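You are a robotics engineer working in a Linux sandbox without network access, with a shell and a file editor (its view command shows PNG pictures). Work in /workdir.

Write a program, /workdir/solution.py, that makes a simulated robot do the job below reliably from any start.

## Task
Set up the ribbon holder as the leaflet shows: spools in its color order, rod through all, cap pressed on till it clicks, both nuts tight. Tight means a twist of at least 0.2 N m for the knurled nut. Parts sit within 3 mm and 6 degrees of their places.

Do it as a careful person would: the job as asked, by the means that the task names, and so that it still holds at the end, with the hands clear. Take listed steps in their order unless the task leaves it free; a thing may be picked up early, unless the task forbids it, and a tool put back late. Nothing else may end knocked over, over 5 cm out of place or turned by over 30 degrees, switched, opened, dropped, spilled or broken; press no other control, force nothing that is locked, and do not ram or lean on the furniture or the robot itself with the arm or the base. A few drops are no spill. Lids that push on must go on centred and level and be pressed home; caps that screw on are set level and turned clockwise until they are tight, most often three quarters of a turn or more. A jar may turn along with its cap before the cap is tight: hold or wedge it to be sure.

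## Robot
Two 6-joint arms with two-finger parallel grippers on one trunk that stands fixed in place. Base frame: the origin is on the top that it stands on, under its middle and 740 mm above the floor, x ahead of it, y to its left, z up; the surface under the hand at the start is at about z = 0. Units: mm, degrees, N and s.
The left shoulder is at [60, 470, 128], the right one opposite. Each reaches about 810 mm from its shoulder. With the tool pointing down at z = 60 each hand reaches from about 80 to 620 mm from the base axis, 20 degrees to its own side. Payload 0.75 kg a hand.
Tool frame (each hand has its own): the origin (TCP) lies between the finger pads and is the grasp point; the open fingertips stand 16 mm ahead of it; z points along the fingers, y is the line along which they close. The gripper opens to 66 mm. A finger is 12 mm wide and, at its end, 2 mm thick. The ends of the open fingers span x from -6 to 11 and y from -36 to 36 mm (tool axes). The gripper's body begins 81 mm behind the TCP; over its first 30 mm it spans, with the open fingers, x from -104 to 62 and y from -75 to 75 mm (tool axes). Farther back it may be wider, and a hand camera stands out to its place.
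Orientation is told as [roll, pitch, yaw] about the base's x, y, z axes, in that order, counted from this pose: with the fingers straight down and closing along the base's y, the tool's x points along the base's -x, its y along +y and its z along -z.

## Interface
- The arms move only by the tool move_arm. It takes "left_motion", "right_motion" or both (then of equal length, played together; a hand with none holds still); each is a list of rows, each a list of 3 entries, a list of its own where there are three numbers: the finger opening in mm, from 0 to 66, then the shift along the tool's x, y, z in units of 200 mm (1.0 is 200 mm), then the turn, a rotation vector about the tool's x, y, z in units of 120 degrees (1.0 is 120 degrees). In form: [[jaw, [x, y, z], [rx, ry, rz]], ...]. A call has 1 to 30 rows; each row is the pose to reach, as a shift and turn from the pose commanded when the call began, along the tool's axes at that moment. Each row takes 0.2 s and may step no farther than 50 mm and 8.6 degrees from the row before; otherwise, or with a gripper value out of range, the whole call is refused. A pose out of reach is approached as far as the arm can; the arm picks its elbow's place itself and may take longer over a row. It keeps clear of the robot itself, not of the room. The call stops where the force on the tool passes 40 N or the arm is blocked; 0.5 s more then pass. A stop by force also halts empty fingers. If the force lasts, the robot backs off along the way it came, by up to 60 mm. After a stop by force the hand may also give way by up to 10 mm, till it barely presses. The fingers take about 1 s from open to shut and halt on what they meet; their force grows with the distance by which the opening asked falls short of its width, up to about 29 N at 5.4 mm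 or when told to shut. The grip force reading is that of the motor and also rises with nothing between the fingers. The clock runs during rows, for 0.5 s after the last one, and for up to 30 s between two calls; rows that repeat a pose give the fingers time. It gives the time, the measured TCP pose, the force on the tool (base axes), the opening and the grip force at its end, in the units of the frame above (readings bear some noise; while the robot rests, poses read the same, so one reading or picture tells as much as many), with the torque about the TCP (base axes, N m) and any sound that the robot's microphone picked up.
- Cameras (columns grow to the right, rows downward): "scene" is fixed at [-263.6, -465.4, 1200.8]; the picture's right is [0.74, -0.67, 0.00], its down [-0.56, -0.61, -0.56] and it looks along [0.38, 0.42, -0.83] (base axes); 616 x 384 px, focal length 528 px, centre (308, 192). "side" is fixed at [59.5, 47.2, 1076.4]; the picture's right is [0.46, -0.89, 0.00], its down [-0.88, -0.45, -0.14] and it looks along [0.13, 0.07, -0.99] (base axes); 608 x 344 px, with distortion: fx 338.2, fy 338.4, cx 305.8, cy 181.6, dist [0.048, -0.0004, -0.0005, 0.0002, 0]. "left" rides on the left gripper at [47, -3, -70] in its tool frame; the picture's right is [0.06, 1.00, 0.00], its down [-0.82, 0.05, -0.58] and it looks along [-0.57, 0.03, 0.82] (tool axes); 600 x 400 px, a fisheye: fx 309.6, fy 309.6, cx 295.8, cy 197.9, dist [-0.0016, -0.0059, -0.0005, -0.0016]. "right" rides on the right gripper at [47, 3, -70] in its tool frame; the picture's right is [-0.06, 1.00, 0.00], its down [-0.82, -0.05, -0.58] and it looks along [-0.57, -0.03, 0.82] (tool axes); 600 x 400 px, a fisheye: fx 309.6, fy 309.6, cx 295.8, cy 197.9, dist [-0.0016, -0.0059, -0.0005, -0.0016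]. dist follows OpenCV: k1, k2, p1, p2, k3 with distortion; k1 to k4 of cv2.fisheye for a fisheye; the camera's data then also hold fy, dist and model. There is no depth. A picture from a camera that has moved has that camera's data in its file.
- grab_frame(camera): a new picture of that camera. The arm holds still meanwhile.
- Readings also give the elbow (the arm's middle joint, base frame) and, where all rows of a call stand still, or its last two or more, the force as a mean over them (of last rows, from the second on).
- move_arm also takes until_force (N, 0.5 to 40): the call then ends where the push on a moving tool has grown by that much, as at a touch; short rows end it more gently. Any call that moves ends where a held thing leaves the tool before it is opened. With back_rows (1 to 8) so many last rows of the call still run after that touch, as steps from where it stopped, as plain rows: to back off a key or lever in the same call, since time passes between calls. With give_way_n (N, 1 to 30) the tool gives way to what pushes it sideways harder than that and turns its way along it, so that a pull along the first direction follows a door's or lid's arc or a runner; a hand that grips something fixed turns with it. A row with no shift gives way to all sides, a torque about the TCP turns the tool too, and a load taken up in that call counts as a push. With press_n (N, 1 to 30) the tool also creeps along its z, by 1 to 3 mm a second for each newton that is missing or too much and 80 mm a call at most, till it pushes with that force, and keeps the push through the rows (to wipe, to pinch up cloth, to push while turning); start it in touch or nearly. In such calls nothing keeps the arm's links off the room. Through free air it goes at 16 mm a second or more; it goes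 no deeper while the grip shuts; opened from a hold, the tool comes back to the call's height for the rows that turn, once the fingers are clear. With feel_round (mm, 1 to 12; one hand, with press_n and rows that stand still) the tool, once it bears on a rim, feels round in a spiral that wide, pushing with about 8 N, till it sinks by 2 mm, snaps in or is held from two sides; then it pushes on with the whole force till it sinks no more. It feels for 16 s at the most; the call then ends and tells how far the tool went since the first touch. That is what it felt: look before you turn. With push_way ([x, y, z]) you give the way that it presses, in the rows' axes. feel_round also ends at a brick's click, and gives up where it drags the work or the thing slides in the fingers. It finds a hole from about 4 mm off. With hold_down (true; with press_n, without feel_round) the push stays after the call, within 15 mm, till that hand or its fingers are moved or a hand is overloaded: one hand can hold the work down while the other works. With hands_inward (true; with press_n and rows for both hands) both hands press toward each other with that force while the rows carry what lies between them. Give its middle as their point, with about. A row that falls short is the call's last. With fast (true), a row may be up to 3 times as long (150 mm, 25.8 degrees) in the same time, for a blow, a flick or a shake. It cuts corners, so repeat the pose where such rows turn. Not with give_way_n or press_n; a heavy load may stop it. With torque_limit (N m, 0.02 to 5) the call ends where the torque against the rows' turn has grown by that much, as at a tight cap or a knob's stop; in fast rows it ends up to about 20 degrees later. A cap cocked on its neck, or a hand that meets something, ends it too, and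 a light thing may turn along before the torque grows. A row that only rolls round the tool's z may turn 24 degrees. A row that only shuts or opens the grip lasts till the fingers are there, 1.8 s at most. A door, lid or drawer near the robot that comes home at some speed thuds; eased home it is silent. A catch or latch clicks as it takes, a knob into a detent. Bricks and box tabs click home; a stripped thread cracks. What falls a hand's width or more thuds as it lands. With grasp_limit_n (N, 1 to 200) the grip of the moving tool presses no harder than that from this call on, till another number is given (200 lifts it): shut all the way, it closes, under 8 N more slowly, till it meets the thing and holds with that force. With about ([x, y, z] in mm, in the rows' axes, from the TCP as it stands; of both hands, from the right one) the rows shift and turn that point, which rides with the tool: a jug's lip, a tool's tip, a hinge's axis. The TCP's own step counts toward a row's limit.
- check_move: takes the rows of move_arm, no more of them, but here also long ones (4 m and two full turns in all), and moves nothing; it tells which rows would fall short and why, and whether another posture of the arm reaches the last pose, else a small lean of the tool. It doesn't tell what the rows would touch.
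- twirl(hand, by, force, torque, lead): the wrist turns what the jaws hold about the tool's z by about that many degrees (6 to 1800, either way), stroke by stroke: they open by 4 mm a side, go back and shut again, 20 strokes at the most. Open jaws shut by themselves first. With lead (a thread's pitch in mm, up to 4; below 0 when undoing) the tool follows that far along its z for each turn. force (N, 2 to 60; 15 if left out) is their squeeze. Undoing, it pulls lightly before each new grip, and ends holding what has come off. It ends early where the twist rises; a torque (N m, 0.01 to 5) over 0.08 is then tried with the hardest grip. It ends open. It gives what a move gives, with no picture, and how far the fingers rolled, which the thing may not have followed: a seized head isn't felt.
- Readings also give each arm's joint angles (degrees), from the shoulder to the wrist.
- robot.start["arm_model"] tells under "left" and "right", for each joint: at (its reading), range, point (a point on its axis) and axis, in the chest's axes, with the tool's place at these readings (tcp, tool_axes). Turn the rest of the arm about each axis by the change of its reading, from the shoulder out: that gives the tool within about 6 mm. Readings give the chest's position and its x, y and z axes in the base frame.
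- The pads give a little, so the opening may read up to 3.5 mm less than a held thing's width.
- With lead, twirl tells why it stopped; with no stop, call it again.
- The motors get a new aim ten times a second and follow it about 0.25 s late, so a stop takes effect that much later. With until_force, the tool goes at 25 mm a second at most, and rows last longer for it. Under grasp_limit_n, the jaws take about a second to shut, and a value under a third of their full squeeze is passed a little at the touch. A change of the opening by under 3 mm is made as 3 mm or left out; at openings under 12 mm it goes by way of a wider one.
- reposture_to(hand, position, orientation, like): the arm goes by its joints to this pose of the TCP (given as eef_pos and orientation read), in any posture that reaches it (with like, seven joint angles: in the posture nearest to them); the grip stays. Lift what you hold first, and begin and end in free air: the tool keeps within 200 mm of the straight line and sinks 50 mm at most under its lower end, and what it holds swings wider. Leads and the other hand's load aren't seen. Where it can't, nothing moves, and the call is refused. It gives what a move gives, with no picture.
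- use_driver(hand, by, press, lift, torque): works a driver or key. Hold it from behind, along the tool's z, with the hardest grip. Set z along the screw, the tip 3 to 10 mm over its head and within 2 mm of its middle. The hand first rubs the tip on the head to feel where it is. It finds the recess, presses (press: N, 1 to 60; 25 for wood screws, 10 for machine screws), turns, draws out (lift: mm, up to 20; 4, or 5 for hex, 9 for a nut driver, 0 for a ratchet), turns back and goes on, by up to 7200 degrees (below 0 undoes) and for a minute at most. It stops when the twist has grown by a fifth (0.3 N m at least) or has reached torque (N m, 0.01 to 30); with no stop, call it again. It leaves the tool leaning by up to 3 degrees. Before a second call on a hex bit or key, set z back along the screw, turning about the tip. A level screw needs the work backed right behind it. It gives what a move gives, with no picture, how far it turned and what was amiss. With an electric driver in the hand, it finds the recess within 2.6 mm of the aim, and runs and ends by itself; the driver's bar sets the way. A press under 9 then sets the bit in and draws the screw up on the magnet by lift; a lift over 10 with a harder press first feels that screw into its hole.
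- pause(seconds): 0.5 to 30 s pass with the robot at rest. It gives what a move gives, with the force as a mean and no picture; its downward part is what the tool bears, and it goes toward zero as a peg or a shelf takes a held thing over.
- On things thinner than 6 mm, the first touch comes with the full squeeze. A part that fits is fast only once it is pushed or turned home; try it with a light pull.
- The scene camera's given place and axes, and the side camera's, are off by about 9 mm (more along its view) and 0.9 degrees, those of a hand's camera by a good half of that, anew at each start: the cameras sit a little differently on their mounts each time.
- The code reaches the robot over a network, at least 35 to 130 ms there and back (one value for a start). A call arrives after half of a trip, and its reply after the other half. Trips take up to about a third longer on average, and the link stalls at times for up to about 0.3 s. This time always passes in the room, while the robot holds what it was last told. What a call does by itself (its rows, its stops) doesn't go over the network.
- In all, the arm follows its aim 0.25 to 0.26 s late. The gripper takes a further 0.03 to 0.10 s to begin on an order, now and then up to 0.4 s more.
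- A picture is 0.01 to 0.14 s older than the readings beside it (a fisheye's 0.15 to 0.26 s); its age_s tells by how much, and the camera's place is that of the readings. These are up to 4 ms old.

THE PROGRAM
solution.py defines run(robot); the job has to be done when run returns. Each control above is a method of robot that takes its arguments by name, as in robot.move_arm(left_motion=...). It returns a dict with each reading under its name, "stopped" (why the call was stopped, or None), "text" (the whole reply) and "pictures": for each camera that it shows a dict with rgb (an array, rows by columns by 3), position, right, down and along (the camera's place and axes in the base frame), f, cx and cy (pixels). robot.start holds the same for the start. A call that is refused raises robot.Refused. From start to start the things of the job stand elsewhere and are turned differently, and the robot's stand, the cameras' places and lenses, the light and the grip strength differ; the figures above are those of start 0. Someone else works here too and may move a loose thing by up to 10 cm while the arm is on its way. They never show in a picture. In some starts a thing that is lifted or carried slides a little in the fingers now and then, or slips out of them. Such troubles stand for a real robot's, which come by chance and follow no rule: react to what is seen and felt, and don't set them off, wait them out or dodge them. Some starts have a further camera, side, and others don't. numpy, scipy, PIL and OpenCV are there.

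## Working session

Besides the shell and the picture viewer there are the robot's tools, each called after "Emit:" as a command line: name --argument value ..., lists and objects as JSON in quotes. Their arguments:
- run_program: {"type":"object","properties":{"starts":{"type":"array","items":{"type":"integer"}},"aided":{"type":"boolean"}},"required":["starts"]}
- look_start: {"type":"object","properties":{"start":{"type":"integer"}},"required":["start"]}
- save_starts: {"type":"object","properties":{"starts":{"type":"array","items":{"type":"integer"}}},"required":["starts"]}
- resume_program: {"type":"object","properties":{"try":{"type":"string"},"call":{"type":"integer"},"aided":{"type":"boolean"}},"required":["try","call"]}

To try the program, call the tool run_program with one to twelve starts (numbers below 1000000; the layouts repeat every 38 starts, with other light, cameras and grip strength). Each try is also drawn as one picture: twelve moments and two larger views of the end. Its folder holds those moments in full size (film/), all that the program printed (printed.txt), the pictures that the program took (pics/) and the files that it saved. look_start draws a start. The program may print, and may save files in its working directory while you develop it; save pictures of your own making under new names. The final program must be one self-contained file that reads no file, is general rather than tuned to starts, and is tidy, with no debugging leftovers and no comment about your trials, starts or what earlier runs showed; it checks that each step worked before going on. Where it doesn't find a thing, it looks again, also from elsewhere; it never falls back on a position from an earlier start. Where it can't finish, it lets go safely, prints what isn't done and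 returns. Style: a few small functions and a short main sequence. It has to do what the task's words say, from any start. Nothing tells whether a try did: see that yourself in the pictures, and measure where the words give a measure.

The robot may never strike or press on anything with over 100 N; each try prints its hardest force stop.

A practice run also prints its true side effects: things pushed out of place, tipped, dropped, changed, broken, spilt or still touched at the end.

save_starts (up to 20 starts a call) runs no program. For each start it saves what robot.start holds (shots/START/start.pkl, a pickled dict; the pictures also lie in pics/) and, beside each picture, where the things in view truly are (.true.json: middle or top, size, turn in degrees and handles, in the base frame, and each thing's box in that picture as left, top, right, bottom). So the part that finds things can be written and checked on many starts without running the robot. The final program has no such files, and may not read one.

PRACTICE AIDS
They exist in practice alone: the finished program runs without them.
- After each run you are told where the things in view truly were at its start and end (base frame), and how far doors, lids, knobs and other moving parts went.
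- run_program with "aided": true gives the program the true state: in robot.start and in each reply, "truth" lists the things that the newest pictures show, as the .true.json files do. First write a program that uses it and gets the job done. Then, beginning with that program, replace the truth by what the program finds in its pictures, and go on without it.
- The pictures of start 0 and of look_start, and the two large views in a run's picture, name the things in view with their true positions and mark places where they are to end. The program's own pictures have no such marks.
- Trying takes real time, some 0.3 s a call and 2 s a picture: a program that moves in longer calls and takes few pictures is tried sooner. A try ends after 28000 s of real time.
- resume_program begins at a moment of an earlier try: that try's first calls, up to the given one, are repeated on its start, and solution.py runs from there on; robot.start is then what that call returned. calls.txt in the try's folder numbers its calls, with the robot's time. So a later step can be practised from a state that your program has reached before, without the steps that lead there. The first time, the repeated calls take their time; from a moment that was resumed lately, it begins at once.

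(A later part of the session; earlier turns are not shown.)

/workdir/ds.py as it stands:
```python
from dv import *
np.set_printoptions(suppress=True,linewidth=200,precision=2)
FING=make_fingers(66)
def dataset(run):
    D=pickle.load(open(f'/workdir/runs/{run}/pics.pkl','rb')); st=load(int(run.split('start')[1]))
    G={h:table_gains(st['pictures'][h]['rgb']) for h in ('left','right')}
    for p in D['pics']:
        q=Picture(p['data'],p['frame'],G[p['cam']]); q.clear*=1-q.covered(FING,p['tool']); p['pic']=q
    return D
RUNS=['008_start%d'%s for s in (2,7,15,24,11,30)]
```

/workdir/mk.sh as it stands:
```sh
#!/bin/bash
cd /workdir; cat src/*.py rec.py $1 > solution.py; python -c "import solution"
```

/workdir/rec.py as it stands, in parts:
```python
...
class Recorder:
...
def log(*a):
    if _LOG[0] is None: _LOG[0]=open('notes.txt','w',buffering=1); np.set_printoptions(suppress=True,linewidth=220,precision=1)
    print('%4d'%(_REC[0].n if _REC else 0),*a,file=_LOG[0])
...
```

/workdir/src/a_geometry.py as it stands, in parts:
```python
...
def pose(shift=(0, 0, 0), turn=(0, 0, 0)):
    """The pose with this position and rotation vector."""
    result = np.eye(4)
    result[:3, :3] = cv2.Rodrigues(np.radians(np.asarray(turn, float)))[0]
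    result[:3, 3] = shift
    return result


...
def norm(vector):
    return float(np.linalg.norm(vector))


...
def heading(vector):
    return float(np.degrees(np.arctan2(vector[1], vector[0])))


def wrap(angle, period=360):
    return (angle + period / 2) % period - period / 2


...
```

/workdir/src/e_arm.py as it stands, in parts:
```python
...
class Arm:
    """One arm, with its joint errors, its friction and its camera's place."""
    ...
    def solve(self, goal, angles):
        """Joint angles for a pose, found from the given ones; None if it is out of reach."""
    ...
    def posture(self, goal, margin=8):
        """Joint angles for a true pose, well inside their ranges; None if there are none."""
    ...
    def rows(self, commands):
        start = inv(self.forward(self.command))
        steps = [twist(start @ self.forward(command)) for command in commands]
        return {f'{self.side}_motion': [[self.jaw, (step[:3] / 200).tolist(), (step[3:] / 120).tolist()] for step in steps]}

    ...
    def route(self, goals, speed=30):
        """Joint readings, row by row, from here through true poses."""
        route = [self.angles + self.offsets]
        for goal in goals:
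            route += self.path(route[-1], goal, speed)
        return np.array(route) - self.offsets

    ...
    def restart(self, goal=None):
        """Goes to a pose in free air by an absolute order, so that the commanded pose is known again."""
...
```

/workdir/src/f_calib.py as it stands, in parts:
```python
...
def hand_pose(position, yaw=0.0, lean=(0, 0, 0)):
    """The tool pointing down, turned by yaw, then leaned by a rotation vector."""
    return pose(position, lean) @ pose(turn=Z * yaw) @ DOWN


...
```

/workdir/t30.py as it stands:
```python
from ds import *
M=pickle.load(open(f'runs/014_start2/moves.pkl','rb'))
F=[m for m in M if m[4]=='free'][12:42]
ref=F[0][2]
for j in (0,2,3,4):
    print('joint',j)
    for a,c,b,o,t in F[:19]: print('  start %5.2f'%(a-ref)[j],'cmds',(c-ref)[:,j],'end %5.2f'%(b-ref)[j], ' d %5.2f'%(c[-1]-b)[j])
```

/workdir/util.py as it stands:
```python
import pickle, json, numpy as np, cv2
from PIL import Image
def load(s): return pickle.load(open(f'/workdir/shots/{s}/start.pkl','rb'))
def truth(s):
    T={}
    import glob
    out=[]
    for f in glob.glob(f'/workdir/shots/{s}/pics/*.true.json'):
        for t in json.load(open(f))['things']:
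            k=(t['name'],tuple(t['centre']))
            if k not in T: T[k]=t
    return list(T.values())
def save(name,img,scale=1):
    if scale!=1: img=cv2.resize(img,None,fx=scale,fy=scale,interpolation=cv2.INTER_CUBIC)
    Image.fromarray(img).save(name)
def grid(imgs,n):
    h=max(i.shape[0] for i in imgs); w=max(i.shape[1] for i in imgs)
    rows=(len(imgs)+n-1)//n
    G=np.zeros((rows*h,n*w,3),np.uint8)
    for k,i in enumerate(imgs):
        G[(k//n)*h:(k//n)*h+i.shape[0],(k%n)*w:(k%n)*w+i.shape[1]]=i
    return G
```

View /workdir/v/a.png

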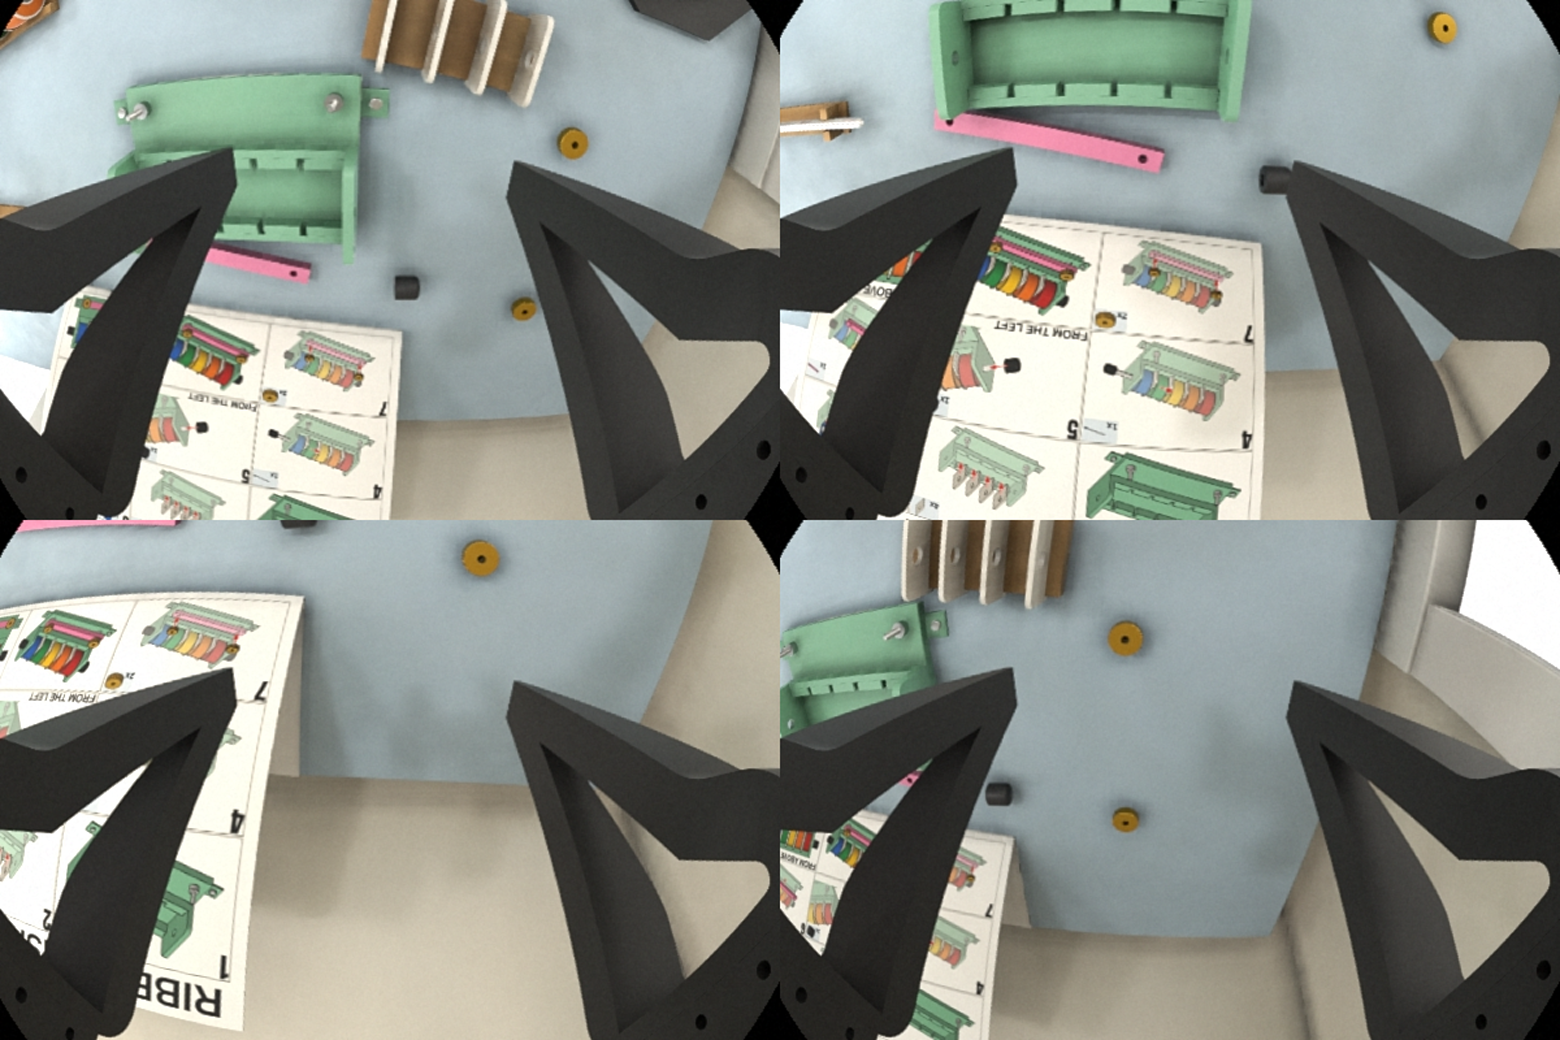

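```bash
cd /workdir && python t30.py; python - <<'E'
import pickle
st=pickle.load(open('/workdir/shots/0/start.pkl','rb'))
print(st['arm_model']['left'])
print(st['text'][:1500])
E
```

```text
joint 0
  start -0.01 cmds [-0.08 -0.08] end  0.00  d -0.08
  start  0.00 cmds [-0.57 -0.57 -0.57 -0.19 -0.07  0.05  0.05] end -0.15  d  0.20
  start -0.15 cmds [-0.57 -0.57 -0.57 -0.12  0.    0.12  0.12] end -0.01  d  0.13
  start -0.01 cmds [-0.57 -0.57 -0.57 -0.16 -0.04  0.07  0.07] end -0.19  d  0.27
  start -0.19 cmds [-0.57 -0.57 -0.57 -0.06  0.06  0.18  0.18] end -0.06  d  0.23
  start -0.06 cmds [-0.01 -0.01 -0.01 -0.01 -0.01 -0.01 -0.01] end -0.07  d  0.06
  start -0.09 cmds [0.31 0.31] end -0.04  d  0.34
  start -0.04 cmds [-0.42 -0.42 -0.42  0.16  0.28  0.4   0.4 ] end  0.22  d  0.17
  start  0.22 cmds [-0.42 -0.42 -0.42  0.05  0.17  0.28  0.28] end  0.05  d  0.23
  start  0.05 cmds [0.08 0.08 0.08 0.08 0.08 0.08 0.08] end  0.08  d  0.00
  start  0.08 cmds [0.12 0.12 0.12 0.12 0.12 0.12 0.12] end  0.09  d  0.03
  start  0.09 cmds [0.13 0.13 0.13 0.13 0.13 0.13 0.13] end  0.10  d  0.03
  start  0.17 cmds [-0.24 -0.24] end  0.16  d -0.40
  start  0.16 cmds [-0.79 -0.79 -0.79 -0.1   0.02  0.14  0.14] end  0.04  d  0.10
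  start  0.04 cmds [-0.79 -0.79 -0.79 -0.2  -0.08  0.03  0.03] end -0.19  d  0.23
  start -0.19 cmds [-0.79 -0.79 -0.79 -0.12  0.    0.12  0.12] end  0.05  d  0.07
  start  0.05 cmds [-0.79 -0.79 -0.79 -0.23 -0.11  0.    0.  ] end -0.16  d  0.16
  start -0.16 cmds [-0.79 -0.79 -0.79 -0.18 -0.06  0.06  0.06] end -0.18  d  0.24
  start -0.16 cmds [0.33 0.33] end  0.16  d  0.16
joint 2
  start -0.47 cmds [0.41 0.41] end  0.00  d  0.41
  start  0.00 cmds [-0.36 -0.36 -0.36 -0.23  0.57  0.7   0.7 ] end  0.85  d -0.15
  start  0.85 cmds [-1.02 -1.02 -1.02  0.04  0.18  0.31  0.31] end  0.27  d  0.03
  start  0.27 cmds [-0.21 -0.21 -0.21 -0.21 -0.21 -0.21 -0.21] end  0.27  d -0.47
  start  0.27 cmds [-1.02 -1.02 -1.02  0.11  0.25  0.38  0.38] end  0.07  d  0.31
  start  0.07 cmds [-1.02 -1.02 -1.02  0.34  0.48  0.61  0.61] end  0.42  d  0.19
  start -0.15 cmds [-0.54 -0.54] end -0.03  d -0.51
  start -0.03 cmds [-1.53 -1.53 -1.53 -0.22 -0.08  0.05  0.05] end  0.33  d -0.28
  start  0.33 cmds [-1.53 -1.53 -1.53 -0.6  -0.47 -0.33 -0.33] end  0.13  d -0.47
  start  0.13 cmds [-1.53 -1.53 -1.53 -0.83 -0.69 -0.56 -0.56] end -0.43  d -0.13
  start -0.43 cmds [-1.53 -1.53 -1.53 -0.6  -0.46 -0.33 -0.33] end -0.27  d -0.06
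  start -0.27 cmds [-1.53 -1.53 -1.53 -0.51 -0.37 -0.24 -0.24] end -0.36  d  0.12
  start -0.59 cmds [-0. -0.] end  0.14  d -0.14
  start  0.14 cmds [-1.46 -1.46 -1.46 -0.44 -0.3  -0.17 -0.17] end  0.54  d -0.71
  start  0.54 cmds [-1.46 -1.46 -1.46 -0.94 -0.8  -0.67 -0.67] end -0.34  d -0.33
  start -0.34 cmds [-1.46 -1.46 -1.46 -0.73 -0.6  -0.46 -0.46] end -0.33  d -0.13
  start -0.33 cmds [-1.46 -1.46 -1.46 -0.53 -0.39 -0.26 -0.26] end -0.47  d  0.21
  start -0.47 cmds [-0.9  -0.9  -0.9  -0.22 -0.08  0.05  0.05] end  0.25  d -0.20
  start -0.97 cmds [0.16 0.16] end -0.23  d  0.39
joint 3
  start  0.13 cmds [0.08 0.08] end  0.00  d  0.08
  start  0.00 cmds [0.52 0.52 0.52 0.31 0.18 0.04 0.04] end  0.28  d -0.23
  start  0.28 cmds [ 0.52  0.52  0.52  0.15  0.01 -0.12 -0.12] end -0.07  d -0.05
  start -0.07 cmds [ 0.52  0.52  0.52  0.26  0.13 -0.   -0.  ] end  0.13  d -0.14
  start  0.13 cmds [0.1 0.1 0.1 0.1 0.1 0.1 0.1] end  0.20  d -0.11
  start  0.20 cmds [ 0.52  0.52  0.52  0.21  0.08 -0.05 -0.05] end  0.22  d -0.28
  start  0.05 cmds [-0.03 -0.03] end  0.05  d -0.08
  start  0.05 cmds [ 0.52  0.52  0.52  0.09 -0.04 -0.18 -0.18] end  0.01  d -0.19
  start  0.01 cmds [-0.06 -0.06 -0.06 -0.06 -0.06 -0.06 -0.06] end  0.01  d -0.08
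  start  0.01 cmds [-0.06 -0.06 -0.06 -0.06 -0.06 -0.06 -0.06] end -0.08  d  0.02
  start -0.08 cmds [ 0.52  0.52  0.52  0.14  0.   -0.13 -0.13] end  0.15  d -0.28
  start  0.15 cmds [0.05 0.05 0.05 0.05 0.05 0.05 0.05] end  0.16  d -0.11
  start -0.04 cmds [0.12 0.12] end  0.03  d  0.10
  start  0.03 cmds [ 0.56  0.56  0.56  0.07 -0.06 -0.19 -0.19] end -0.19  d -0.00
  start -0.19 cmds [0.56 0.56 0.56 0.28 0.15 0.02 0.02] end -0.05  d  0.06
  start -0.05 cmds [0.57 0.57 0.57 0.36 0.23 0.1  0.1 ] end  0.01  d  0.09
  start  0.01 cmds [0.1 0.1 0.1 0.1 0.1 0.1 0.1] end  0.14  d -0.04
  start  0.14 cmds [0.23 0.23 0.23 0.23 0.23 0.23 0.23] end  0.32  d -0.09
  start  0.05 cmds [0.16 0.16] end  0.24  d -0.08
joint 4
  start  1.04 cmds [-0.31 -0.31] end  0.00  d -0.31
  start  0.00 cmds [ 0.87  0.87  0.87 -0.   -0.17 -0.34 -0.34] end -0.56  d  0.22
  start -0.56 cmds [0.87 0.87 0.87 0.41 0.24 0.08 0.08] end  0.04  d  0.04
  start  0.04 cmds [0.27 0.27 0.27 0.27 0.27 0.27 0.27] end  0.37  d -0.10
  start  0.37 cmds [0.69 0.69 0.69 0.53 0.18 0.01 0.01] end  0.57  d -0.56
  start  0.57 cmds [ 0.03  0.03  0.03 -0.14 -0.31 -0.47 -0.47] end -0.18  d -0.29
  start  0.91 cmds [-0.15 -0.15] end -0.48  d  0.33
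  start -0.48 cmds [1.07 1.07 1.07 0.7  0.53 0.36 0.36] end  0.22  d  0.14
  start  0.22 cmds [0.5 0.5 0.5 0.5 0.5 0.5 0.5] end  0.24  d  0.26
  start  0.24 cmds [0.52 0.52 0.52 0.52 0.52 0.52 0.52] end  0.64  d -0.12
  start  0.64 cmds [0.95 0.95 0.95 0.66 0.49 0.32 0.32] end  0.42  d -0.10
  start  0.42 cmds [1.07 1.07 1.07 0.46 0.29 0.12 0.12] end  0.52  d -0.40
  start  0.81 cmds [-0.19 -0.19] end -0.05  d -0.14
  start -0.05 cmds [ 1.05  1.05  1.05  0.3   0.13 -0.03 -0.03] end -0.24  d  0.21
  start -0.24 cmds [1.05 1.05 1.05 0.61 0.44 0.27 0.27] end  0.35  d -0.07
  start  0.35 cmds [1.05 1.05 1.05 0.44 0.27 0.11 0.11] end  0.33  d -0.22
  start  0.33 cmds [ 1.05  1.05  1.05  0.29  0.12 -0.05 -0.05] end  0.53  d -0.57
  start  0.53 cmds [ 1.04  1.04  1.04 -0.01 -0.18 -0.34 -0.34] end -0.37  d  0.03
  start  1.32 cmds [-0.08 -0.08] end  0.34  d -0.43
{'at': [30.23, -9.3, 0.0, 98.8, -0.05, 90.99, 30.17], 'range': [[-175.0, 175.0], [-104.0, 70.0], [0.0, 0.0], [2.0, 178.0], [-175.0, 175.0], [-105.0, 126.0], [-175.0, 175.0]], 'point': [[60.0, 470.0, -48.0], [60.0, 470.0, 0.0], [60.0, 470.0, 0.0], [68.9, 464.8, 305.7], [241.7, 364.1, 307.5], [328.1, 313.8, 308.3], [327.4, 314.3, 203.6]], 'axis': [[0.0, 0.0, -1.0], [0.5035, 0.864, 0.0], [0.0, 0.0, 0.0], [0.5035, 0.864, 0.0], [-0.864, 0.5035, -0.0087], [0.5035, 0.864, 0.0009], [0.007, -0.0051, 1.0]], 'slides': [False, False, False, False, False, False, False], 'tcp': [326.8, 314.8, 108.6], 'tool_axes': [[-1.0, 0.0003, 0.0062], [0.0004, 1.0, 0.0051], [-0.0062, 0.0051, -1.0]]}
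clock: 0.0
left_eef_pos: [326.8, 314.8, 236.5]
left_orientation: [0.3, 0.4, 0.0]
left_force: [-0.4, -0.4, 0.3]
left_ft_torque: [-0.01, 0.0, 0.02]
left_opening: 65.9
left_grip_force: 0.0
left_joint angles: [30.2, -9.3, 0.0, 98.8, 0.0, 91.0, 30.2]
left_elbow: [68.9, 465.0, 434.0]
right_eef_pos: [290.5, -8.5, 236.4]
right_orientation: [-0.2, 0.1, 0.0]
right_force: [0.7, 2.3, 1.0]
right_ft_torque: [-0.03, 0.0, -0.01]
right_opening: 65.9
right_grip_force: 0.1
right_joint angles: [63.4, 41.3, 0.0, 24.7, 0.0, 114.3, 63.4]
right_elbow: [169.0, -253.0, 313.9]
chest position: [-0.0, -0.1, 128.0]
chest axes: [[1.0, 0.0, 0.0], [0.0, 1.0, 0.0], [0.0, 0.0, 1.0]]
```

```bash
cd /workdir && cat > t31.py <<'E'
from dv import *
for s in range(38):
    T=truth(s); st=load(s); ch=np.array(st['chest position'][:2])
    SL=np.array(st['arm_model']['left']['point'][1][:2])+ch; SR=np.array(st['arm_model']['right']['point'][1][:2])+ch
    g=lambda n:[t for t in T if t['name']==n]
    def d(n,S): return sorted((round(norm(np.array(t['centre'][:2])-S)),round(wrap(t['yaw']-heading(np.array(t['centre'][:2])-S),180))) for t in g(n))
    print(s,'div',d('spool divider',SL),'spoolR',[a for a,b in d('small ribbon spool',SR)],'nuts',[a for a,b in d('knurled nut',SL)],'cap',d('rod cap',SL),'bar',d('guide bar',SL))
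E
python t31.py; cat shots/0/pics/000_scene.true.json | head -c 1800
```

```text
0 div [(141, -15), (174, -12), (208, -10), (241, -9)] spoolR [311, 352, 397, 445, 493] nuts [243, 418] cap [(275, 49)] bar [(504, -54)]
1 div [(197, -49), (221, -42), (247, -37), (275, -33)] spoolR [286, 340, 395, 450, 504] nuts [254, 382] cap [(333, 67)] bar [(534, -49)]
2 div [(215, -57), (235, -50), (258, -44), (283, -40)] spoolR [189, 231, 277, 327, 378] nuts [242, 422] cap [(440, 37)] bar [(537, -54)]
3 div [(246, 90), (247, -82), (249, 82), (254, -75)] spoolR [292, 334, 380, 427, 476] nuts [335, 399] cap [(326, 32)] bar [(485, -40)]
4 div [(216, -44), (241, -39), (269, -34), (297, -31)] spoolR [286, 338, 392, 445, 499] nuts [433, 526] cap [(274, 14)] bar [(557, -37)]
5 div [(168, -48), (193, -41), (220, -35), (248, -31)] spoolR [286, 311, 343, 381, 422] nuts [350, 464] cap [(385, 70)] bar [(490, -39)]
6 div [(193, -84), (193, 86), (197, 76), (208, 67)] spoolR [349, 360, 379, 405, 436] nuts [401, 452] cap [(326, 22)] bar [(499, -62)]
7 div [(218, -26), (248, -23), (280, -20), (312, -18)] spoolR [260, 288, 322, 361, 404] nuts [300, 351] cap [(341, 2)] bar [(503, -47)]
8 div [(192, 19), (224, 16), (257, 14), (290, 12)] spoolR [262, 316, 369, 424, 478] nuts [201, 478] cap [(337, 24)] bar [(466, -56)]
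9 div [(214, -69), (229, -61), (248, -54), (269, -48)] spoolR [272, 305, 342, 385, 430] nuts [324, 439] cap [(396, 29)] bar [(432, 17)]
10 div [(205, -31), (234, -27), (265, -24), (297, -21)] spoolR [322, 351, 386, 425, 467] nuts [406, 515] cap [(469, 56)] bar [(561, -35)]
11 div [(191, -87), (194, 83), (196, -77), (206, -68)] spoolR [317, 367, 417, 469, 521] nuts [404, 471] cap [(315, 50)] bar [(388, -77)]
12 div [(252, -56), (274, -50), (296, -45), (321, -41)] spoolR [214, 263, 315, 368, 422] nuts [252, 486] cap [(386, 45)] bar [(523, -50)]
13 div [(220, -65), (237, -57), (257, -51), (280, -46)] spoolR [308, 353, 400, 450, 500] nuts [311, 393] cap [(463, -5)] bar [(467, -51)]
14 div [(159, -24), (191, -20), (223, -17), (256, -15)] spoolR [200, 248, 299, 351, 404] nuts [364, 527] cap [(305, 23)] bar [(546, -52)]
15 div [(226, -86), (226, 85), (231, -78), (231, 77)] spoolR [183, 235, 288, 342, 395] nuts [230, 352] cap [(471, 54)] bar [(547, 38)]
16 div [(242, -76), (252, -68), (267, -61), (284, -55)] spoolR [304, 320, 343, 374, 410] nuts [236, 486] cap [(376, 42)] bar [(540, -34)]
17 div [(230, -59), (249, -52), (272, -46), (296, -42)] spoolR [286, 335, 387, 439, 492] nuts [257, 408] cap [(374, 34)] bar [(489, -56)]
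18 div [(235, -32), (264, -29), (294, -25), (324, -22)] spoolR [345, 354, 370, 394, 424] nuts [411, 523] cap [(465, 33)] bar [(529, -30)]
19 div [(147, 7), (181, 6), (215, 5), (249, 5)] spoolR [330, 335, 349, 370, 397] nuts [329, 484] cap [(442, 17)] bar [(405, 43)]
20 div [(149, -56), (170, -46), (196, -39), (223, -34)] spoolR [376, 412, 452, 494, 539] nuts [314, 436] cap [(388, 12)] bar [(480, -46)]
21 div [(178, -45), (203, -38), (231, -33), (260, -29)] spoolR [278, 333, 388, 443, 497] nuts [230, 541] cap [(398, 36)] bar [(696, 4)]
22 div [(246, -71), (259, -64), (276, -57), (295, -52)] spoolR [341, 357, 381, 411, 446] nuts [447, 551] cap [(383, 42)] bar [(474, -55)]
23 div [(248, -74), (258, -67), (273, -60), (292, -55)] spoolR [296, 348, 401, 454, 508] nuts [247, 282] cap [(424, 59)] bar [(356, 82)]
24 div [(216, -51), (238, -44), (263, -39), (291, -35)] spoolR [224, 273, 325, 377, 430] nuts [250, 255] cap [(480, 56)] bar [(620, -56)]
25 div [(190, -41), (217, -35), (246, -30), (274, -27)] spoolR [234, 287, 339, 393, 447] nuts [354, 499] cap [(287, 53)] bar [(542, -32)]
26 div [(221, -53), (243, -47), (267, -41), (294, -37)] spoolR [246, 300, 354, 408, 463] nuts [463, 472] cap [(345, 79)] bar [(455, -35)]
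27 div [(138, -12), (172, -10), (205, -8), (239, -7)] spoolR [219, 274, 329, 383, 438] nuts [298, 326] cap [(276, 46)] bar [(476, -63)]
28 div [(206, -48), (230, -42), (257, -37), (284, -33)] spoolR [302, 355, 408, 461, 515] nuts [314, 510] cap [(354, 61)] bar [(565, -20)]
29 div [(140, -9), (174, -7), (207, -6), (242, -6)] spoolR [338, 383, 430, 479, 529] nuts [278, 342] cap [(453, 49)] bar [(488, -18)]
30 div [(254, -87), (254, 86), (259, -79), (268, -72)] spoolR [323, 357, 397, 439, 485] nuts [406, 478] cap [(318, 19)] bar [(672, -16)]
31 div [(216, -57), (237, -50), (260, -44), (285, -40)] spoolR [327, 351, 384, 420, 460] nuts [263, 325] cap [(366, 6)] bar [(582, -25)]
32 div [(249, -25), (281, -22), (312, -20), (345, -18)] spoolR [257, 289, 328, 371, 417] nuts [260, 432] cap [(321, 29)] bar [(570, -38)]
33 div [(200, -8), (234, -7), (268, -6), (301, -5)] spoolR [271, 315, 362, 412, 461] nuts [410, 480] cap [(379, 19)] bar [(491, -48)]
34 div [(200, -76), (211, -67), (226, -59), (245, -53)] spoolR [236, 287, 338, 391, 445] nuts [296, 405] cap [(315, 41)] bar [(740, -26)]
35 div [(200, -34), (229, -30), (259, -26), (291, -23)] spoolR [244, 274, 309, 350, 395] nuts [385, 539] cap [(267, 68)] bar [(563, 57)]
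36 div [(240, -72), (252, -65), (268, -58), (289, -52)] spoolR [250, 303, 356, 410, 464] nuts [311, 401] cap [(351, 66)] bar [(614, -33)]
37 div [(165, -31), (195, -26), (226, -22), (258, -19)] spoolR [178, 230, 284, 337, 391] nuts [307, 374] cap [(344, 35)] bar [(531, -41)]
{"time_s": 0.0, "things": [{"name": "spool divider", "centre": [158.0, 368.0, 27.0], "size": [4.0, 69.0, 44.0], "yaw": -61.0, "tilt": 0, "foot_top_z": [5.0, 49.0], "box": [222, 146, 235, 173]}, {"name": "spool divider", "centre": [174.0, 338.0, 27.0], "size": [4.0, 69.0, 44.0], "yaw": -61.0, "tilt": 0, "foot_top_z": [5.0, 49.0], "box": [233, 149, 246, 176]}, {"name": "spool divider", "centre": [191.0, 308.0, 27.0], "size": [4.0, 69.0, 44.0], "yaw": -61.0, "tilt": 0, "foot_top_z": [5.0, 49.0], "box": [245, 152, 257, 179]}, {"name": "spool divider", "centre": [207.0, 279.0, 27.0], "size": [4.0, 69.0, 44.0], "yaw": -61.0, "tilt": 0, "foot_top_z": [5.0, 49.0], "box": [256, 155, 268, 182]}, {"name": "small ribbon spool", "centre": [168.0, -135.0, 33.0], "size": [56.0, 56.0, 28.0], "yaw": -160.0, "tilt": 90, "foot_top_z": [4.0, 62.0], "box": [347, 265, 368, 292]}, {"name": "small ribbon spool", "centre": [112.0, 20.0, 33.0], "size": [56.0, 56.0, 28.0], "yaw": -160.0, "tilt": 90, "foot_top_z": [4.0, 62.0], "box": [287, 237, 308, 262]}, {"name": "small ribbon spool", "centre": [187.0, -186.0, 33.0], "size": [56.0, 56.0, 28.0], "yaw": -160.0, "tilt": 90, "foot_top_z": [4.0, 62.0], "box": [369, 275, 389, 302]}, {"name": "small ribbon spool", "centre": [131.0, -31.0, 33.0], "size": [56.0, 56.0, 28.0], "yaw": -160.0, "tilt": 90, "foot_top_z": [4.0, 62.0], "box": [307, 246, 327, 272]}, {"name": "small ribbon spool", "centre": [149.0, -83.0, 33.0], "size": [56.0, 56.0, 28.0], "yaw": -160.0, "tilt": 90, "foot_top_z":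 [4.0, 62.0], "box": [327, 256, 348, 282]}, {"name": "spool rod", "centre": [355.0, -167.0, 22.0], "size": [22.0, 22.0, 242.0], "yaw": -158.0, "tilt": 90, "foot_top_z": [9.0, 35.0], "box": [374, 224, 467, 266]}, {"name": "guide bar", "centre": [436.0, 134.0, 6.0], "size": 
```

```bash
cd /workdir && cat > exp8.py <<'E'
import re
def run(robot):
    robot=Recorder(robot); L=Arm(robot,'left'); L.base=np.eye(4)
    S=L.shoulder*[1,1,0]; out=pose(turn=Z*-46)[:3,0]; n=0
    L.restart(hand_pose(S+out*260+Z*200,-46))
    for jaw in (16.,):
      L.jaw=jaw
      for z in (44,):
        for tilt in (-60,-45,-30,0,30,45,60):
          row=''
          for yaw in (-125,-105,-90,-75,-55,55,75,90,105,125):
            def tool(r): return hand_pose(S+out*r+Z*z,-46+yaw)@pose(turn=Y*tilt)
            try:
                r=list(L.route([tool(270)],60)[1:]); k=len(r); a=r[-1]; rs=np.linspace(200,95,22)
                r=[r[i] for i in np.linspace(0,k-1,8).round().astype(int)]
                for rr in rs:
                    b=L.solve(tool(rr),a); a=a if b is None else b; r.append(a)
                x=robot._r.check_move(**L.rows(r))['text']
                if 'every row' in x: row+='   ok '
                else:
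                    i=int(re.search(r'\(row (\d+)',x).group(1)); row+=' %4d%s'%(rs[i-9] if i>8 else -1,'b' if 'body' in x else 's' if 'itself' in x else '?')
                    if n<3: n+=1; log(x[:400])
                row+='/%d'%(L.posture(tool(140)) is not None)
            except Trouble: row+='   ik   '
          log(z,'%4d'%tilt,row)
E
./mk.sh exp8.py
```

```text
(no output)
```

Emit:
run_program --starts '[0]'

```text
start 0: the program ran to its end; ended at 7 s after 71 calls; force stops 0; side effects: none; picture: runs/015_start0/film.png
truly, at the start (base frame, mm): spool divider middle [158.0, 368.0, 27.0], turned -61.0 degrees; spool divider middle [174.0, 338.0, 27.0], turned -61.0 degrees; spool divider middle [191.0, 308.0, 27.0], turned -61.0 degrees; spool divider middle [207.0, 279.0, 27.0], turned -61.0 degrees; small ribbon spool middle [168.0, -135.0, 33.0], turned -160.0 degrees; small ribbon spool middle [112.0, 20.0, 33.0], turned -160.0 degrees; small ribbon spool middle [187.0, -186.0, 33.0], turned -160.0 degrees; small ribbon spool middle [131.0, -31.0, 33.0], turned -160.0 degrees; small ribbon spool middle [149.0, -83.0, 33.0], turned -160.0 degrees; spool rod middle [355.0, -167.0, 22.0], turned -158.0 degrees; guide bar middle [436.0, 134.0, 6.0], turned -96.0 degrees; rod cap middle [309.0, 354.0, 11.0], turned -156.0 degrees; knurled nut middle [468.0, 377.0, 7.0], turned 56.0 degrees; knurled nut middle [303.0, 461.0, 7.0], turned 140.0 degrees; divider block middle [183.0, 323.0, 8.0], turned -61.0 degrees; spool cradle middle [148.0, -83.0, 7.0], turned -70.0 degrees
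truly, at the end (base frame, mm): spool divider middle [158.0, 368.0, 27.0], turned -61.0 degrees; spool divider middle [174.0, 338.0, 27.0], turned -61.0 degrees; spool divider middle [191.0, 308.0, 27.0], turned -61.0 degrees; spool divider middle [207.0, 279.0, 27.0], turned -61.0 degrees; small ribbon spool middle [168.0, -135.0, 33.0], turned -160.0 degrees; small ribbon spool middle [112.0, 20.0, 33.0], turned -160.0 degrees; small ribbon spool middle [187.0, -186.0, 33.0], turned -160.0 degrees; small ribbon spool middle [131.0, -31.0, 33.0], turned -160.0 degrees; small ribbon spool middle [149.0, -83.0, 33.0], turned -160.0 degrees; spool rod middle [355.0, -167.0, 22.0], turned -158.0 degrees; guide bar middle [436.0, 134.0, 6.0], turned -96.0 degrees; rod cap middle [309.0, 354.0, 11.0], turned -156.0 degrees; knurled nut middle [468.0, 377.0, 7.0], turned 56.0 degrees; knurled nut middle [303.0, 461.0, 7.0], turned 140.0 degrees; divider block middle [183.0, 323.0, 8.0], turned -61.0 degrees; spool cradle middle [148.0, -83.0, 7.0], turned -70.0 degrees
```

```bash
cd /workdir && cat runs/015_start0/notes.txt
```

```text
   1 left hand would fall short: row 19, 20, 21, 22, 23, 24, 25, 26, 27, 28, 29, 30 (row 19: the arm would meet the robot's body; short by 5.0 mm and 0.0 degrees; no clear posture reaches the last pose from here)
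   1 left hand would fall short: row 18, 19, 20, 21, 22, 23, 24, 25, 26, 27, 28, 29, 30 (row 18: the arm would meet the robot's body; short by 8.0 mm and 0.0 degrees; no clear posture reaches the last pose from here)
   1 left hand would fall short: row 15, 16, 17, 18, 19, 20, 21, 22, 23, 24, 25, 26, 27, 28, 29, 30 (row 15: the arm would meet the robot's body; short by 4.0 mm and 0.0 degrees; no clear posture reaches the last pose from here)
   1 44  -60   150b/0  155b/1  170b/1  190b/1  200b/0  200b/0  175b/1  160b/1  150b/1  145b/0
   1 44  -45   150b/1  160b/1  170b/1  180b/1  200b/0  195b/0  170b/1  165b/1  155b/1  145b/1
   1 44  -30   155b/1  165b/1  170b/1  180b/1  190b/0  190b/0  170b/1  170b/1  160b/1  145b/1
   1 44    0   170b/1  170b/1  170b/1  175b/1  165b/1  170b/1  170b/1  170b/1  170b/1  165b/1
   1 44   30   190b/0  170b/1  165b/1  160b/1  150b/1  155b/1  165b/1  170b/1  180b/1  190b/0
   1 44   45   200b/0  175b/1  165b/1  155b/1  150b/1  150b/1  160b/1  170b/1  180b/1  195b/0
   1 44   60   200b/0  175b/1  160b/1  150b/1  150b/1  150b/1  155b/1  170b/1  190b/1  200b/0
```

```bash
cd /workdir && cat > t32.py <<'E'
from dv import *
names=set()
for s in (0,5,14,19,20,27,29,37,21):
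    T=truth(s); st=load(s); ch=np.array(st['chest position'][:2])
    SL=np.array(st['arm_model']['left']['point'][1][:2])+ch
    g=lambda n:[t for t in T if t['name']==n]
    b=g('divider block')[0]; names|={t['name'] for t in T}
    print(s,b['centre'],b['size'],b['yaw'],SL,[ (t['name'],t['centre'],t['yaw']) for t in T if t['name'] in('rod cap','knurled nut','guide bar')])
print(names)
ims=[]
for s in (0,5,14,19,20,27,29,37,21):
    st=load(s); p=st['pictures']['scene']['rgb']; ims.append(cv2.resize(p[40:260,130:430],None,fx=1.7,fy=1.7,interpolation=cv2.INTER_CUBIC))
save('v/a.png',grid(ims,3))
E
python t32.py
```

```text
0 [183.0, 323.0, 8.0] [130.0, 60.0, 16.0] -61.0 [ 60.  469.9] [('guide bar', [436.0, 134.0, 6.0], -96.0), ('rod cap', [309.0, 354.0, 11.0], -156.0), ('knurled nut', [468.0, 377.0, 7.0], 56.0), ('knurled nut', [303.0, 461.0, 7.0], 140.0)]Traceback (most recent call last):
  File "/workdir/t32.py", line 7, in <module>
    b=g('divider block')[0]; names|={t['name'] for t in T}
      ~~~~~~~~~~~~~~~~~~^^^
IndexError: list index out of range
```

View /workdir/v/a.png

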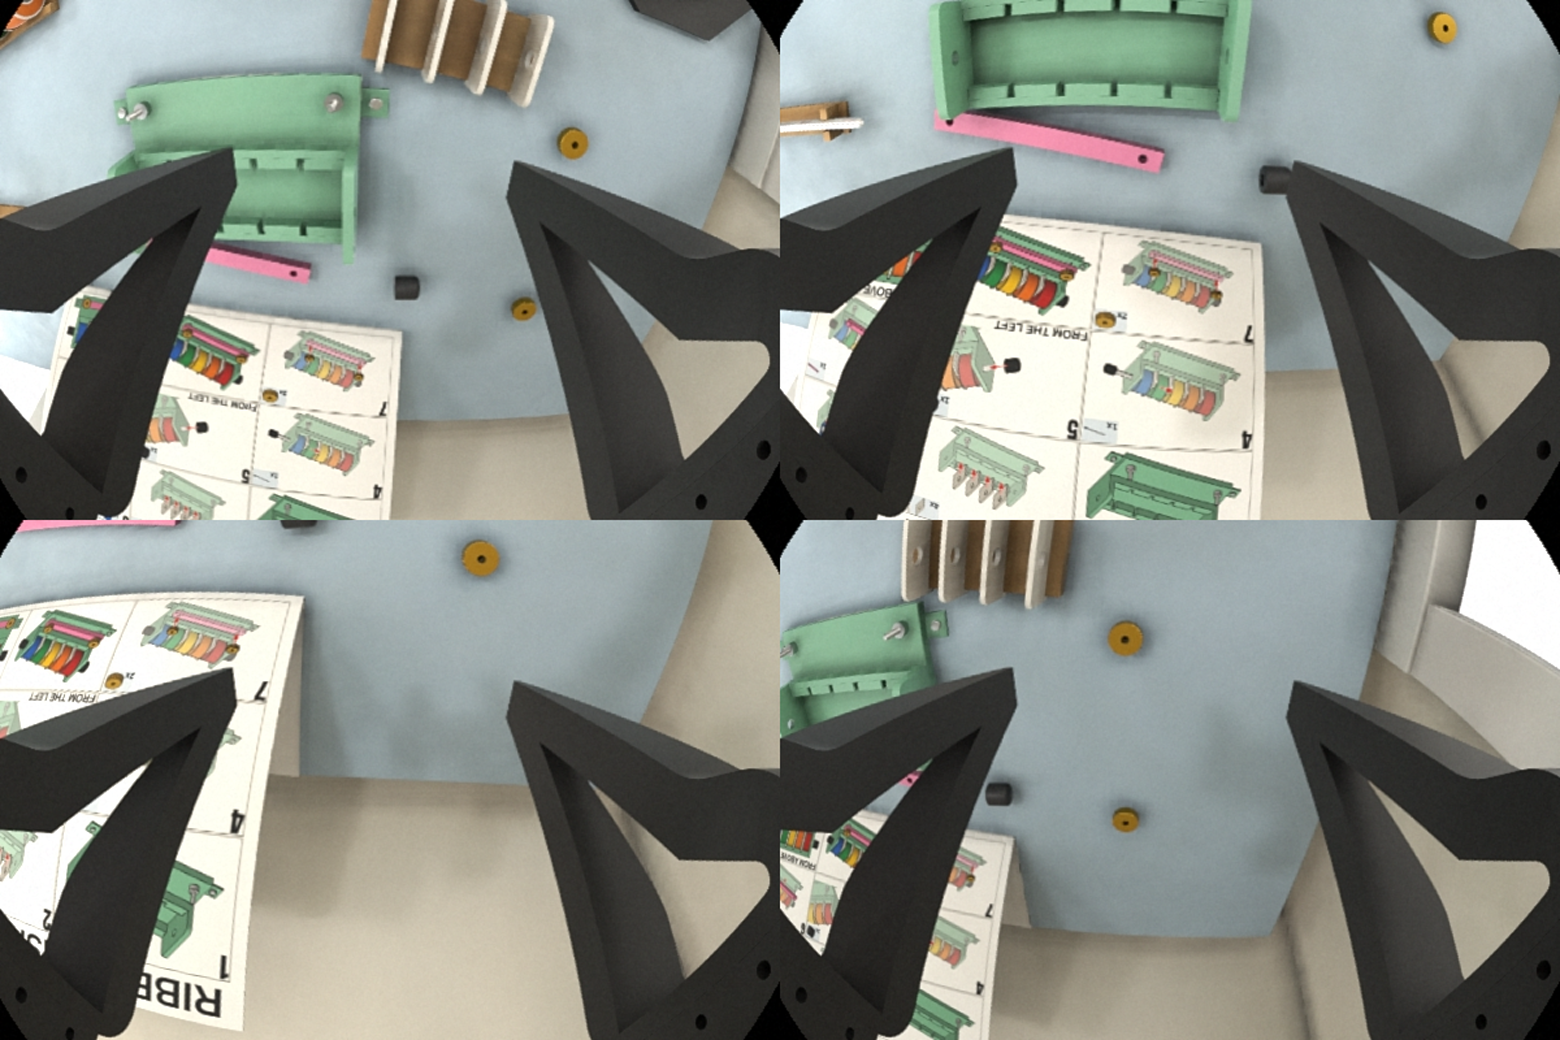

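```bash
cd /workdir && sed -i "s/b=g('divider block')\[0\]/b=(g('divider block')+[dict(centre=0,size=0,yaw=0)])[0]/" t32.py && python t32.py
```

```text
0 [183.0, 323.0, 8.0] [130.0, 60.0, 16.0] -61.0 [ 60.  469.9] [('guide bar', [436.0, 134.0, 6.0], -96.0), ('rod cap', [309.0, 354.0, 11.0], -156.0), ('knurled nut', [468.0, 377.0, 7.0], 56.0), ('knurled nut', [303.0, 461.0, 7.0], 140.0)]
5 0 0 0 [ 60.1 470.1] [('guide bar', [423.0, 141.0, 6.0], -81.0), ('rod cap', [409.0, 308.0, 11.0], -135.0), ('knurled nut', [512.0, 366.0, 7.0], -92.0), ('knurled nut', [409.0, 442.0, 7.0], 74.0)]
14 0 0 0 [ 59.9 469.9] [('guide bar', [436.0, 74.0, 6.0], -98.0), ('rod cap', [338.0, 344.0, 11.0], 179.0), ('knurled nut', [565.0, 318.0, 7.0], 101.0), ('knurled nut', [423.0, 439.0, 7.0], -159.0)]
19 0 0 0 [ 60.1 470. ] [('guide bar', [388.0, 233.0, 6.0], 7.0), ('rod cap', [466.0, 296.0, 11.0], 174.0), ('knurled nut', [223.0, 184.0, 7.0], -174.0), ('knurled nut', [202.0, 7.0, 7.0], -54.0)]
20 0 0 0 [ 60. 470.] [('guide bar', [407.0, 138.0, 6.0], -90.0), ('rod cap', [431.0, 356.0, 11.0], 175.0), ('knurled nut', [217.0, 198.0, 7.0], 114.0), ('knurled nut', [479.0, 351.0, 7.0], 19.0)]
27 0 0 0 [ 59.8 469.9] [('guide bar', [436.0, 179.0, 6.0], -101.0), ('rod cap', [294.0, 323.0, 11.0], -166.0), ('knurled nut', [318.0, 271.0, 7.0], -144.0), ('knurled nut', [339.0, 365.0, 7.0], 170.0)]
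29 0 0 0 [ 60.2 469.9] [('guide bar', [197.0, 1.0, 6.0], -92.0), ('rod cap', [446.0, 233.0, 11.0], -163.0), ('knurled nut', [266.0, 283.0, 7.0], -126.0), ('knurled nut', [402.0, 467.0, 7.0], -171.0)]
37 0 0 0 [ 59.8 469.9] [('guide bar', [423.0, 82.0, 6.0], -88.0), ('rod cap', [318.0, 243.0, 11.0], 174.0), ('knurled nut', [420.0, 371.0, 7.0], -134.0), ('knurled nut', [363.0, 421.0, 7.0], -92.0)]
21 0 0 0 [ 60.1 470.1] [('guide bar', [291.0, -187.0, 6.0], -67.0), ('rod cap', [417.0, 294.0, 11.0], -170.0), ('knurled nut', [138.0, 254.0, 7.0], 179.0), ('knurled nut', [293.0, -18.0, 7.0], -109.0)]
{'knurled nut', 'rod rest', 'rod cap', 'globe', 'guide bar', 'spool divider', 'spool rod', 'divider block', 'globe collar', 'spool cradle', 'small ribbon spool'}
```

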